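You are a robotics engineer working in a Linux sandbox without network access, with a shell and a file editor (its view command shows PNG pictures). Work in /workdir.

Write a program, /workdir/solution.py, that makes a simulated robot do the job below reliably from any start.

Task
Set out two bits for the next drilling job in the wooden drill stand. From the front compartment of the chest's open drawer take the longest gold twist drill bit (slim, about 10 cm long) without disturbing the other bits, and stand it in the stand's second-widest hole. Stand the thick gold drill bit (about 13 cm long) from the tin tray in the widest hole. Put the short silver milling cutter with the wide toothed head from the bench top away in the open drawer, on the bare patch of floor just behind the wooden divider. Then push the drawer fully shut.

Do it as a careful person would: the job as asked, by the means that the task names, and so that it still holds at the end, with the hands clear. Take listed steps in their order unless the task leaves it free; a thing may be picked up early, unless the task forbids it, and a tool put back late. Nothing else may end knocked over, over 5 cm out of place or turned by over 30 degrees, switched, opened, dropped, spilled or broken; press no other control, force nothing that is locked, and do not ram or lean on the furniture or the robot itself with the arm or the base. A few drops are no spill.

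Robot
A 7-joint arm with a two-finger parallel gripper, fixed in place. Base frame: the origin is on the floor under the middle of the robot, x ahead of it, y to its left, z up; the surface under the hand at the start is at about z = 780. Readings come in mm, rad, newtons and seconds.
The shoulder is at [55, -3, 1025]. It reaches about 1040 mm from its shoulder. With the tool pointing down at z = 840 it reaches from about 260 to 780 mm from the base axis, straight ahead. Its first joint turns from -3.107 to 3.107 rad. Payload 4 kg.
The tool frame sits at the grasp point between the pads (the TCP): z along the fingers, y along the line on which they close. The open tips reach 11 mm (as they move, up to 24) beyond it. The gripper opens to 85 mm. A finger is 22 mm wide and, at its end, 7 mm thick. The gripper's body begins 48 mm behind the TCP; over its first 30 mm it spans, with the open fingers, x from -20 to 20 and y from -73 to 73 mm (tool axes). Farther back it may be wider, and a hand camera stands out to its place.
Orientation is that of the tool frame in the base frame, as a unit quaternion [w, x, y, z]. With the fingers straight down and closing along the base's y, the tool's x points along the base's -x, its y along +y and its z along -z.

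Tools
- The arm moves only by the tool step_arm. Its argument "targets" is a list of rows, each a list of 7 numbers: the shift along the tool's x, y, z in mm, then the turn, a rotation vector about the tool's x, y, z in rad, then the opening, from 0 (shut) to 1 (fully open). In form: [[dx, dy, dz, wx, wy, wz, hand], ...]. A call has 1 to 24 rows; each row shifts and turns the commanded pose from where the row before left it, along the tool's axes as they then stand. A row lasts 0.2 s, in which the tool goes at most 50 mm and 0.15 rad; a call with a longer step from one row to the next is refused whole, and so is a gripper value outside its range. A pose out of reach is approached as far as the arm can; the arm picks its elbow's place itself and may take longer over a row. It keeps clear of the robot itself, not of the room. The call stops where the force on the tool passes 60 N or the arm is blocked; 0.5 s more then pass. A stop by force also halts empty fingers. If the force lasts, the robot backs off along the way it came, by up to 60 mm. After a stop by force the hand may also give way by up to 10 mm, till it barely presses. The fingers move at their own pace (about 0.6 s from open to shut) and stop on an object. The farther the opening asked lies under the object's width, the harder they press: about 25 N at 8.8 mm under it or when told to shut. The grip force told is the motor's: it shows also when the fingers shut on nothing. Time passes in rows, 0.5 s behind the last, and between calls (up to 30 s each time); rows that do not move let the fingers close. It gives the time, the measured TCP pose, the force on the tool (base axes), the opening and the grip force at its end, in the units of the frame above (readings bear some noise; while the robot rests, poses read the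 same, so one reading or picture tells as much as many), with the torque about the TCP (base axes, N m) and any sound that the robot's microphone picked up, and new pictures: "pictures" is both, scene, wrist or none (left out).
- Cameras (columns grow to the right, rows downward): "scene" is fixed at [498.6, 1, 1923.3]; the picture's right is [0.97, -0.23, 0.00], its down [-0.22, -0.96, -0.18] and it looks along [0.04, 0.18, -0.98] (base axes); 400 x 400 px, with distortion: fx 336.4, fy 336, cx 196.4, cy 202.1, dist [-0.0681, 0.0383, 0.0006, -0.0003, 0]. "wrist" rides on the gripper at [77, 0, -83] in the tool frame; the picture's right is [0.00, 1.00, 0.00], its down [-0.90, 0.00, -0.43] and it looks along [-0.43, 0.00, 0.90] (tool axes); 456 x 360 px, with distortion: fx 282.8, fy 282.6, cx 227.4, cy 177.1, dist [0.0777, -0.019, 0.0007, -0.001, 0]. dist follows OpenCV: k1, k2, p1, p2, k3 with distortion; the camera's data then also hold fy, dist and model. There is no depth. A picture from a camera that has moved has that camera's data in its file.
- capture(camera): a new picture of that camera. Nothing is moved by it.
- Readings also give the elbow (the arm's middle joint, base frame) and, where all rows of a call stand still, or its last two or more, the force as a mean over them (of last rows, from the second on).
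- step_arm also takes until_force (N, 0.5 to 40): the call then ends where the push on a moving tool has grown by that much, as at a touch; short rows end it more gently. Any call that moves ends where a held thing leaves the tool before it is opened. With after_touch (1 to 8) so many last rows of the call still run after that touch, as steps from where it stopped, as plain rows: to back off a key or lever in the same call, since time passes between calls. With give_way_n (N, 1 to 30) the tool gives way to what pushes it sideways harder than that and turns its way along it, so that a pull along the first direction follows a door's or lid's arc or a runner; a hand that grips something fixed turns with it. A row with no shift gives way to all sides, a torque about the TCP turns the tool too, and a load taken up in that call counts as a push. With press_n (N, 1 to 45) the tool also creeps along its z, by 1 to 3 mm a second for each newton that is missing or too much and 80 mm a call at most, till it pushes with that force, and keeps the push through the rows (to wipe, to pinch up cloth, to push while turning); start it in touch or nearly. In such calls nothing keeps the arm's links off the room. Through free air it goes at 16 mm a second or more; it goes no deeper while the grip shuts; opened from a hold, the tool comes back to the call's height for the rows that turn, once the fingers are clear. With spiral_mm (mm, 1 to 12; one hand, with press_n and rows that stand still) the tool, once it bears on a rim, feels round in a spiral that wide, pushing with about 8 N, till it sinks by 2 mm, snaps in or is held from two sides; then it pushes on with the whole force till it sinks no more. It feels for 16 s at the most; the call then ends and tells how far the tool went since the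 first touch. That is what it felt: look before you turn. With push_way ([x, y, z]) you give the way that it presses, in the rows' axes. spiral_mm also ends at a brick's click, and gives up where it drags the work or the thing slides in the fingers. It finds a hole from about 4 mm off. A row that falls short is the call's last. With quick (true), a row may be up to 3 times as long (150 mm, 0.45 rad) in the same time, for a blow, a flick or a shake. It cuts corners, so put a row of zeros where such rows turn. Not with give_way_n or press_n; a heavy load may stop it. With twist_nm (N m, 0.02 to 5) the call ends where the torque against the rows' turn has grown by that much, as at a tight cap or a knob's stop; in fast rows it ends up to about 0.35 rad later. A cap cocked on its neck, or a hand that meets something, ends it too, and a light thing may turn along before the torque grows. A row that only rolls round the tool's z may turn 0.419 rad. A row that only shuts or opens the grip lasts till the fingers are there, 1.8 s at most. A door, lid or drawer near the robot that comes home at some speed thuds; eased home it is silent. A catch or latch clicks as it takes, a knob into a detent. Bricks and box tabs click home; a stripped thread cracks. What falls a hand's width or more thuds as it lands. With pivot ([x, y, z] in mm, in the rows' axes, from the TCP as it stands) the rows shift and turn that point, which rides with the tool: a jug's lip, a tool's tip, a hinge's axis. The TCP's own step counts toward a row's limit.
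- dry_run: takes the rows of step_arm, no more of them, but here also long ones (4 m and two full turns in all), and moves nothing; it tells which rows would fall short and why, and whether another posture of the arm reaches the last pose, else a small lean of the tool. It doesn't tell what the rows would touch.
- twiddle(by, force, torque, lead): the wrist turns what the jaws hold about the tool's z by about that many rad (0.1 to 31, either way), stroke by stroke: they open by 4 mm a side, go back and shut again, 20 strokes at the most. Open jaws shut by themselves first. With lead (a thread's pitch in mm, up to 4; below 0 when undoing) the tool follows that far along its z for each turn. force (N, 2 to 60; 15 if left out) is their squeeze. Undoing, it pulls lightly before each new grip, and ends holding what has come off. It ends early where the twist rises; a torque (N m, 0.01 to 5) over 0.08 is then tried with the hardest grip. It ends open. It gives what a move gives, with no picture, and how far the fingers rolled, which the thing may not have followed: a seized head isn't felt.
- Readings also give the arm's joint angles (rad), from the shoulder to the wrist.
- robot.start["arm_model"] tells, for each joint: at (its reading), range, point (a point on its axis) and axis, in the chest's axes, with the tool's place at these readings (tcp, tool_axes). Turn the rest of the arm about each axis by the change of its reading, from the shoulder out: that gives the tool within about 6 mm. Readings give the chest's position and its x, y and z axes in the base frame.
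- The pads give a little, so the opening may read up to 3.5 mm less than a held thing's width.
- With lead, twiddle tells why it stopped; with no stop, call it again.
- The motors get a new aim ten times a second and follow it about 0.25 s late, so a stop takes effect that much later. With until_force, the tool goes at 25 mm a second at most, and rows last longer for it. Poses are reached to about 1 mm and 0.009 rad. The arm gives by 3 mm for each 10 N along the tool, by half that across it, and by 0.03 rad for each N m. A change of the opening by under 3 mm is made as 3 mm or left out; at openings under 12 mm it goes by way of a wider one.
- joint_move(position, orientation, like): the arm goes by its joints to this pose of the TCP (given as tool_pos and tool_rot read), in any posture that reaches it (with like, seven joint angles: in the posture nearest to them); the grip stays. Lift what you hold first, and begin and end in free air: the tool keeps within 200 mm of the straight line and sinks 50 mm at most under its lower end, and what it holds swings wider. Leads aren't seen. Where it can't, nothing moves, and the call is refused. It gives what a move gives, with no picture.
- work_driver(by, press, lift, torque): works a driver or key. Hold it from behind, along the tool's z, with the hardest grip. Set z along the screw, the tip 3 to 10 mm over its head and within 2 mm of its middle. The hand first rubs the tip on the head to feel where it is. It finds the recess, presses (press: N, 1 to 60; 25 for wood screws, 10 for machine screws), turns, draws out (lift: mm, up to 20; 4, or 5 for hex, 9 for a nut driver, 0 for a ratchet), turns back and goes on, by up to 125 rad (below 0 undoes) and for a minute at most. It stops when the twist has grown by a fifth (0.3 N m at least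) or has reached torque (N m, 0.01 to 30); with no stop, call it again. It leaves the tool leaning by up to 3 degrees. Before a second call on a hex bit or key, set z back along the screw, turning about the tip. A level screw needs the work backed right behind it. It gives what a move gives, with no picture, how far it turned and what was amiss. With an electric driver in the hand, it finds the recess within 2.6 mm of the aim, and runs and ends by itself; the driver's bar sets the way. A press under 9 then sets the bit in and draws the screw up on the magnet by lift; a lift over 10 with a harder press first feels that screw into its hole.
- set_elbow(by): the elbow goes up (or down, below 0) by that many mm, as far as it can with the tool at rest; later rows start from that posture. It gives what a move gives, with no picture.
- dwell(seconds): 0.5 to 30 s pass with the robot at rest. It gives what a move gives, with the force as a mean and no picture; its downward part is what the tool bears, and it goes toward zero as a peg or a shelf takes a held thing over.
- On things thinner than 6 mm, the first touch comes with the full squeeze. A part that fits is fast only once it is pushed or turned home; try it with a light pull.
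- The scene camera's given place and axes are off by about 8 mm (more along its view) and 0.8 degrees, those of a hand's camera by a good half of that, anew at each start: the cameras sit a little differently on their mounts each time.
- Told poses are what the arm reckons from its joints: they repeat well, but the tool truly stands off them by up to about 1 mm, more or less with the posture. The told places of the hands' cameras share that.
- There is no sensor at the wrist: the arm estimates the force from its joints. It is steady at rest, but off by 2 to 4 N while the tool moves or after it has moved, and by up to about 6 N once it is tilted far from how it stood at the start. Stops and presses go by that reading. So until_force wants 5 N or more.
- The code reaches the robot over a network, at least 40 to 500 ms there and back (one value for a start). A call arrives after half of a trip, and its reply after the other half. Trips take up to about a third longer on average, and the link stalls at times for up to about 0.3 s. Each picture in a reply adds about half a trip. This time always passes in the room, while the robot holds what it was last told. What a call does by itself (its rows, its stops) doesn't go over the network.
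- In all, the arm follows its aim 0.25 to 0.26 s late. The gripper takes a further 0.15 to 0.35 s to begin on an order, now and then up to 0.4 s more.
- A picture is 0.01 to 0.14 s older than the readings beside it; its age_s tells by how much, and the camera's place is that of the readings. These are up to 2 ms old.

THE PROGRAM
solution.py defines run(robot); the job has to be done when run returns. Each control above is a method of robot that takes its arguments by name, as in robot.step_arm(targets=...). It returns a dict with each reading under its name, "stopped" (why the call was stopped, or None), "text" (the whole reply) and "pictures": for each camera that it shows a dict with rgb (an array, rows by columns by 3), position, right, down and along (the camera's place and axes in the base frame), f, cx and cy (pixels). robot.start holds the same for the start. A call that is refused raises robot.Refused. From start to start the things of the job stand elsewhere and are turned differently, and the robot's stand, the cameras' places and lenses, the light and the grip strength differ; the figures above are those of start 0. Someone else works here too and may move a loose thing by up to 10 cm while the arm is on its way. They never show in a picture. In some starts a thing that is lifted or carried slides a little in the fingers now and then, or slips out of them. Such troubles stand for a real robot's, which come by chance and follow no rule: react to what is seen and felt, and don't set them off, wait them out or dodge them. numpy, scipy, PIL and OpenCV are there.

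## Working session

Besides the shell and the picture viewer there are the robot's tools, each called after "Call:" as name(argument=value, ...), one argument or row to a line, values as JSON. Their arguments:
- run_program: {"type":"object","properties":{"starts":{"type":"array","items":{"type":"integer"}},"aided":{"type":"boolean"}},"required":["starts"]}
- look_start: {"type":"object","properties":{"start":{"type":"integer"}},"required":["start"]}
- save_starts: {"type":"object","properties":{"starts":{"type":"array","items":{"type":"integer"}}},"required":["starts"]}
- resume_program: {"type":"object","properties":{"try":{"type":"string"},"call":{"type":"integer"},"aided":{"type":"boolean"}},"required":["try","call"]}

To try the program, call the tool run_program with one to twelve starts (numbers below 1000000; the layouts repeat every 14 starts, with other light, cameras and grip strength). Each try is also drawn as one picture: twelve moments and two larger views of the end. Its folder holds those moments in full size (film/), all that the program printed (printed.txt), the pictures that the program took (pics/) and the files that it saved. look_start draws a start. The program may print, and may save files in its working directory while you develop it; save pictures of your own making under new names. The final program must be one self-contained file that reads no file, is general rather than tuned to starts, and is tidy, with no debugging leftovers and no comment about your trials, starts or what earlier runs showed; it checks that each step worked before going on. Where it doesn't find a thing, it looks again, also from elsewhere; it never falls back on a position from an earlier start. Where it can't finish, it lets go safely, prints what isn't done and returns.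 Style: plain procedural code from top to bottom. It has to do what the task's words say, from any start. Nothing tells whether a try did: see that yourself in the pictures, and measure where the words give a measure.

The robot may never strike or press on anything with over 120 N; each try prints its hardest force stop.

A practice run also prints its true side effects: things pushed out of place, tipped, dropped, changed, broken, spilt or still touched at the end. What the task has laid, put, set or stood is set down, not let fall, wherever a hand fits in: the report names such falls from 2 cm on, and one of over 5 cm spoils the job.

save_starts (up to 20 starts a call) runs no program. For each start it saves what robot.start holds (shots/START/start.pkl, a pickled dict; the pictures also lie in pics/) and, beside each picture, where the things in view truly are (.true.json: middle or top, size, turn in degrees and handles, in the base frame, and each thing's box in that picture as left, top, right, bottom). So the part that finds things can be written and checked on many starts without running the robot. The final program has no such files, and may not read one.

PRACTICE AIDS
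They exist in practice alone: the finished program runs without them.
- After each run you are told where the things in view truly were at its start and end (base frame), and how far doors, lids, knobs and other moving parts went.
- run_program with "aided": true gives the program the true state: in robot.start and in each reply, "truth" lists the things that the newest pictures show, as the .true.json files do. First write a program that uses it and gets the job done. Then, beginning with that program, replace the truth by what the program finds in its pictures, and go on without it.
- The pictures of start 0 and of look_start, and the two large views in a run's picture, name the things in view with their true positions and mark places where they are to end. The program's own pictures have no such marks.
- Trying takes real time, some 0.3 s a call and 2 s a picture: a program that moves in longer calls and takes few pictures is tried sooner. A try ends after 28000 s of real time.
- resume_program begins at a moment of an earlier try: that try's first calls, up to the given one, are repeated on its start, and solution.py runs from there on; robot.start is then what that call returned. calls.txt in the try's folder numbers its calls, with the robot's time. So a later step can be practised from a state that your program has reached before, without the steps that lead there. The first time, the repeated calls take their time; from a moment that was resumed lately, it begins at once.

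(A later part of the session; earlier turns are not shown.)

View /workdir/dev/tmp.png

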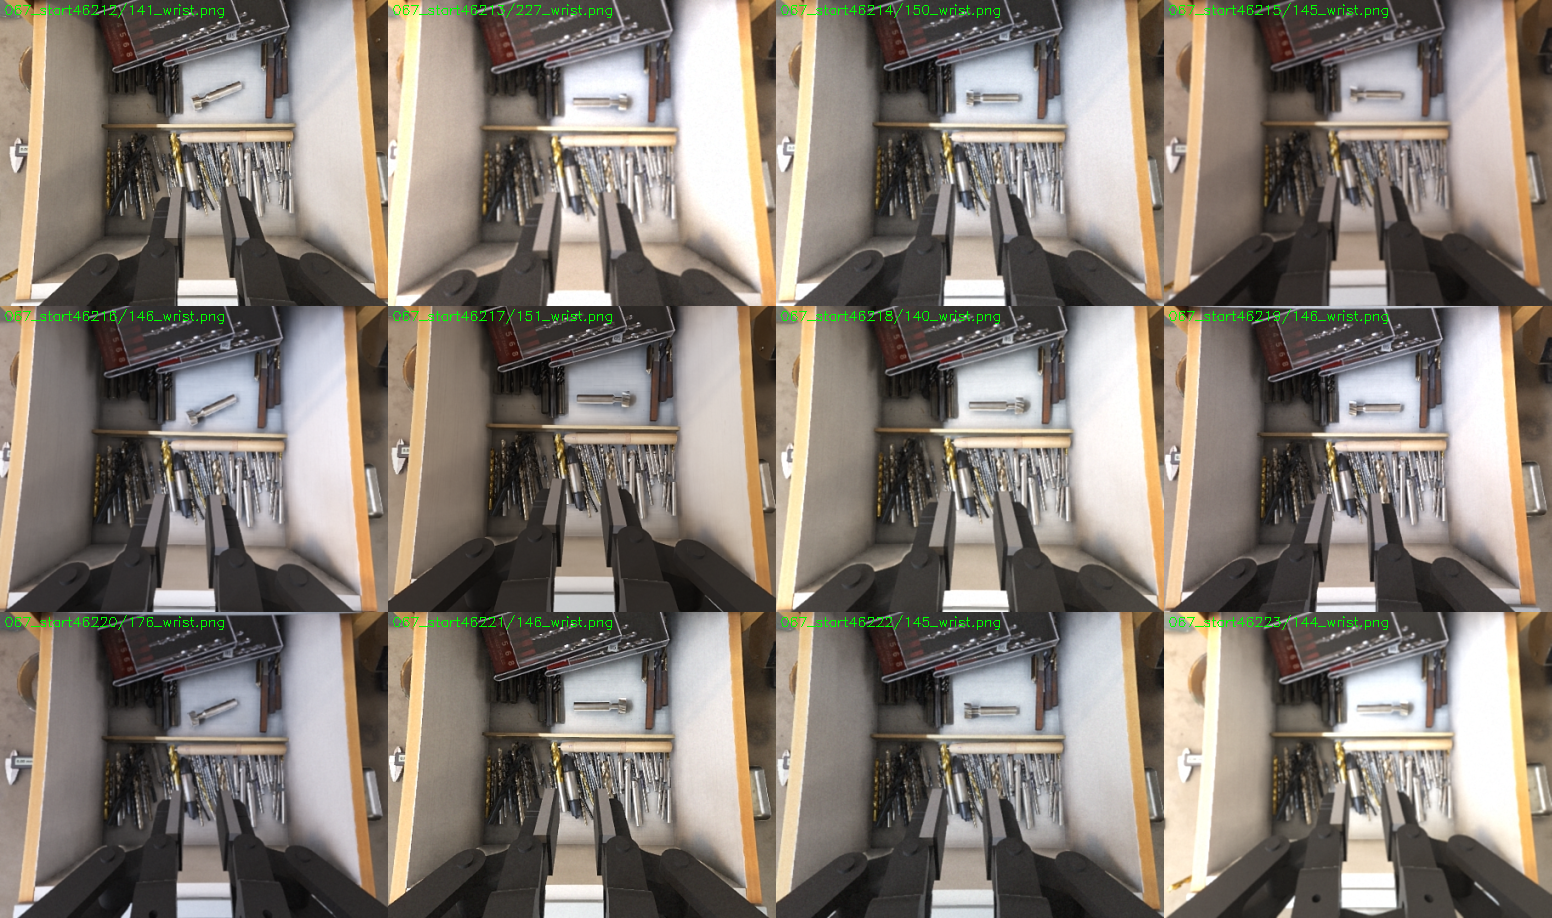

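View /workdir/dev/tmp2.png

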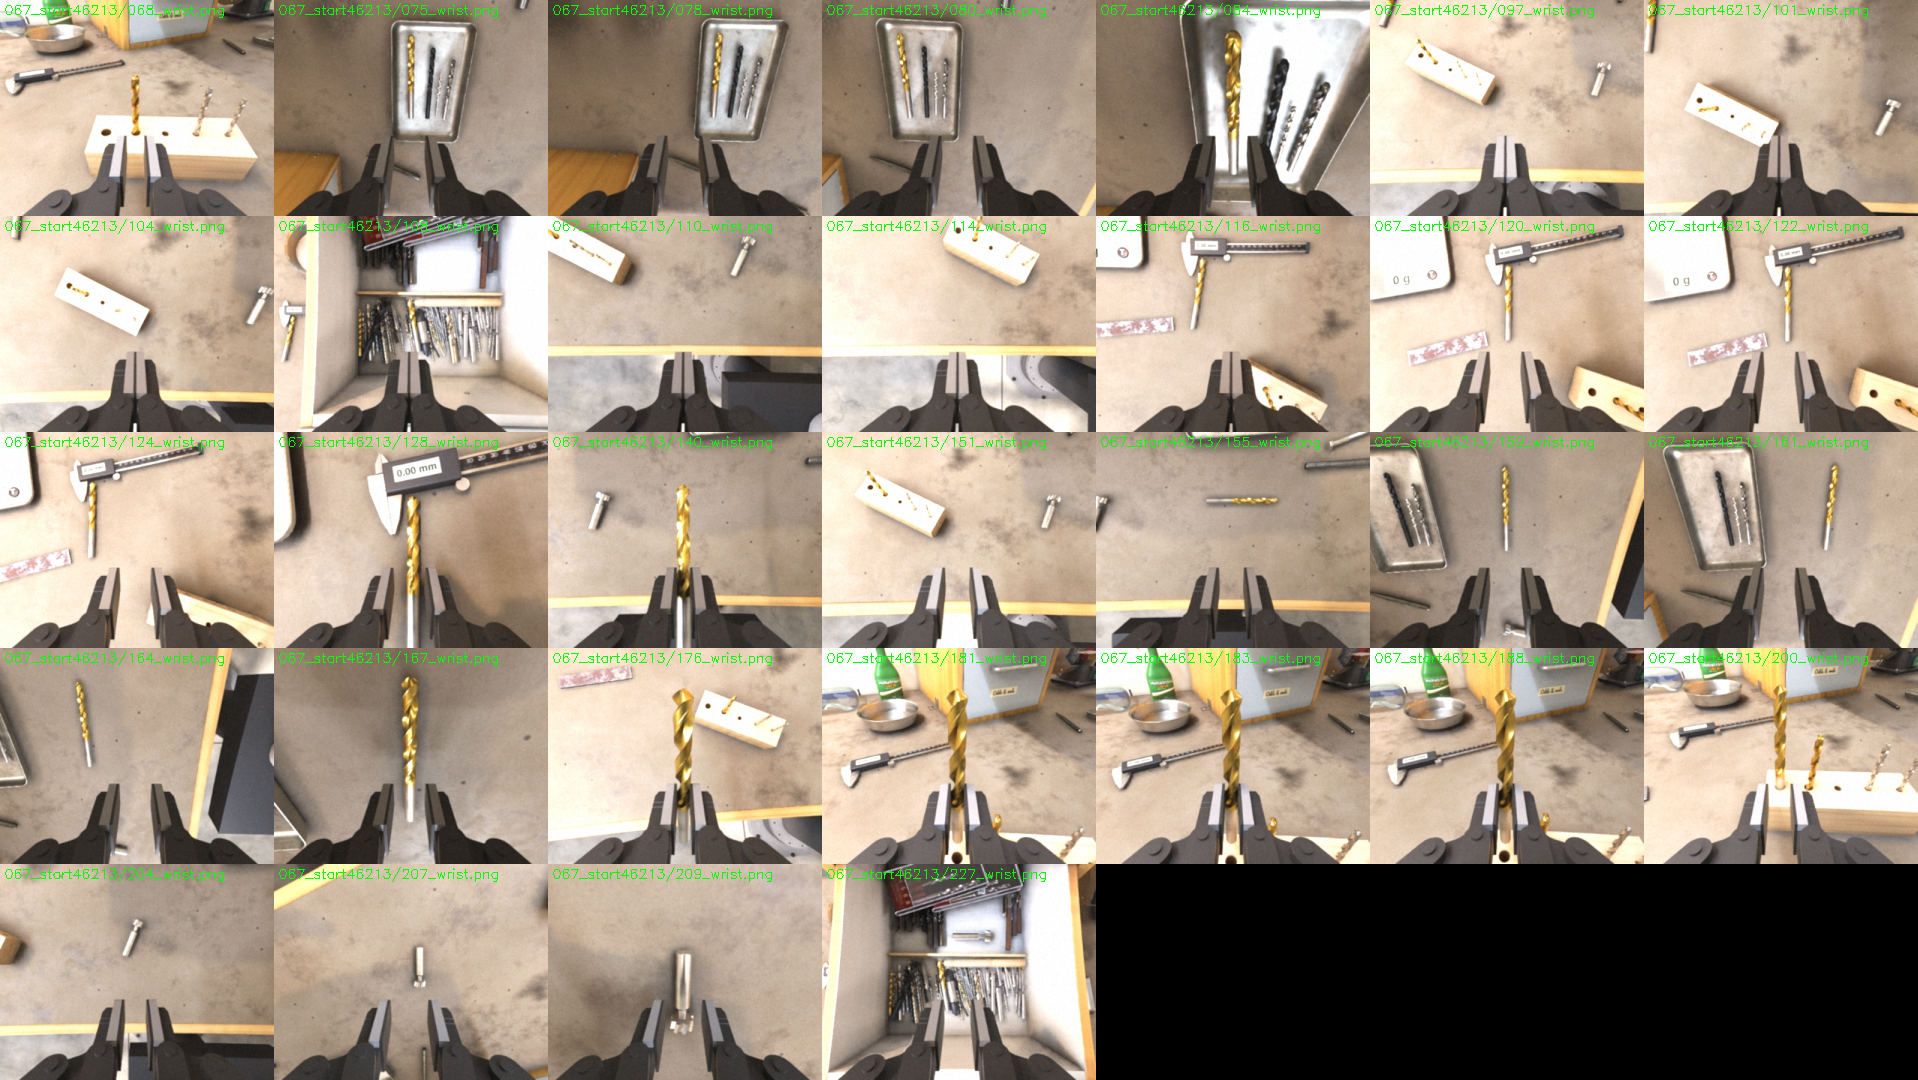

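View /workdir/dev/tmp3.png

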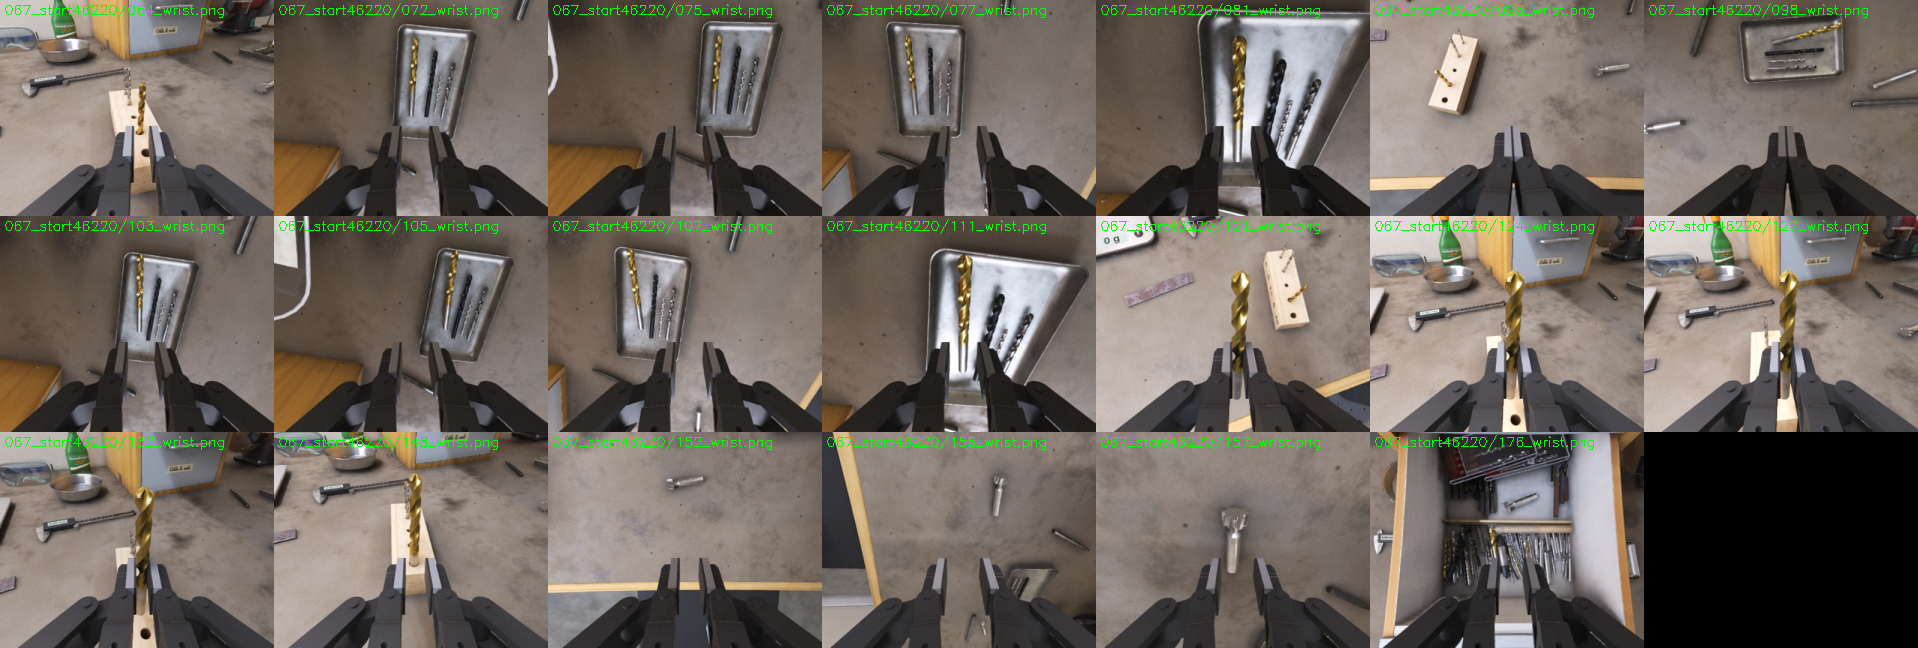

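View /workdir/dev/tmp4.png

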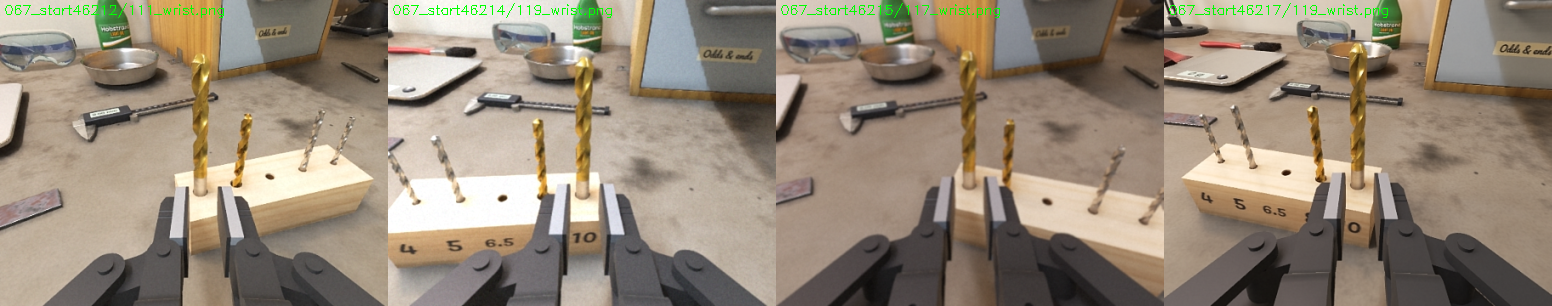

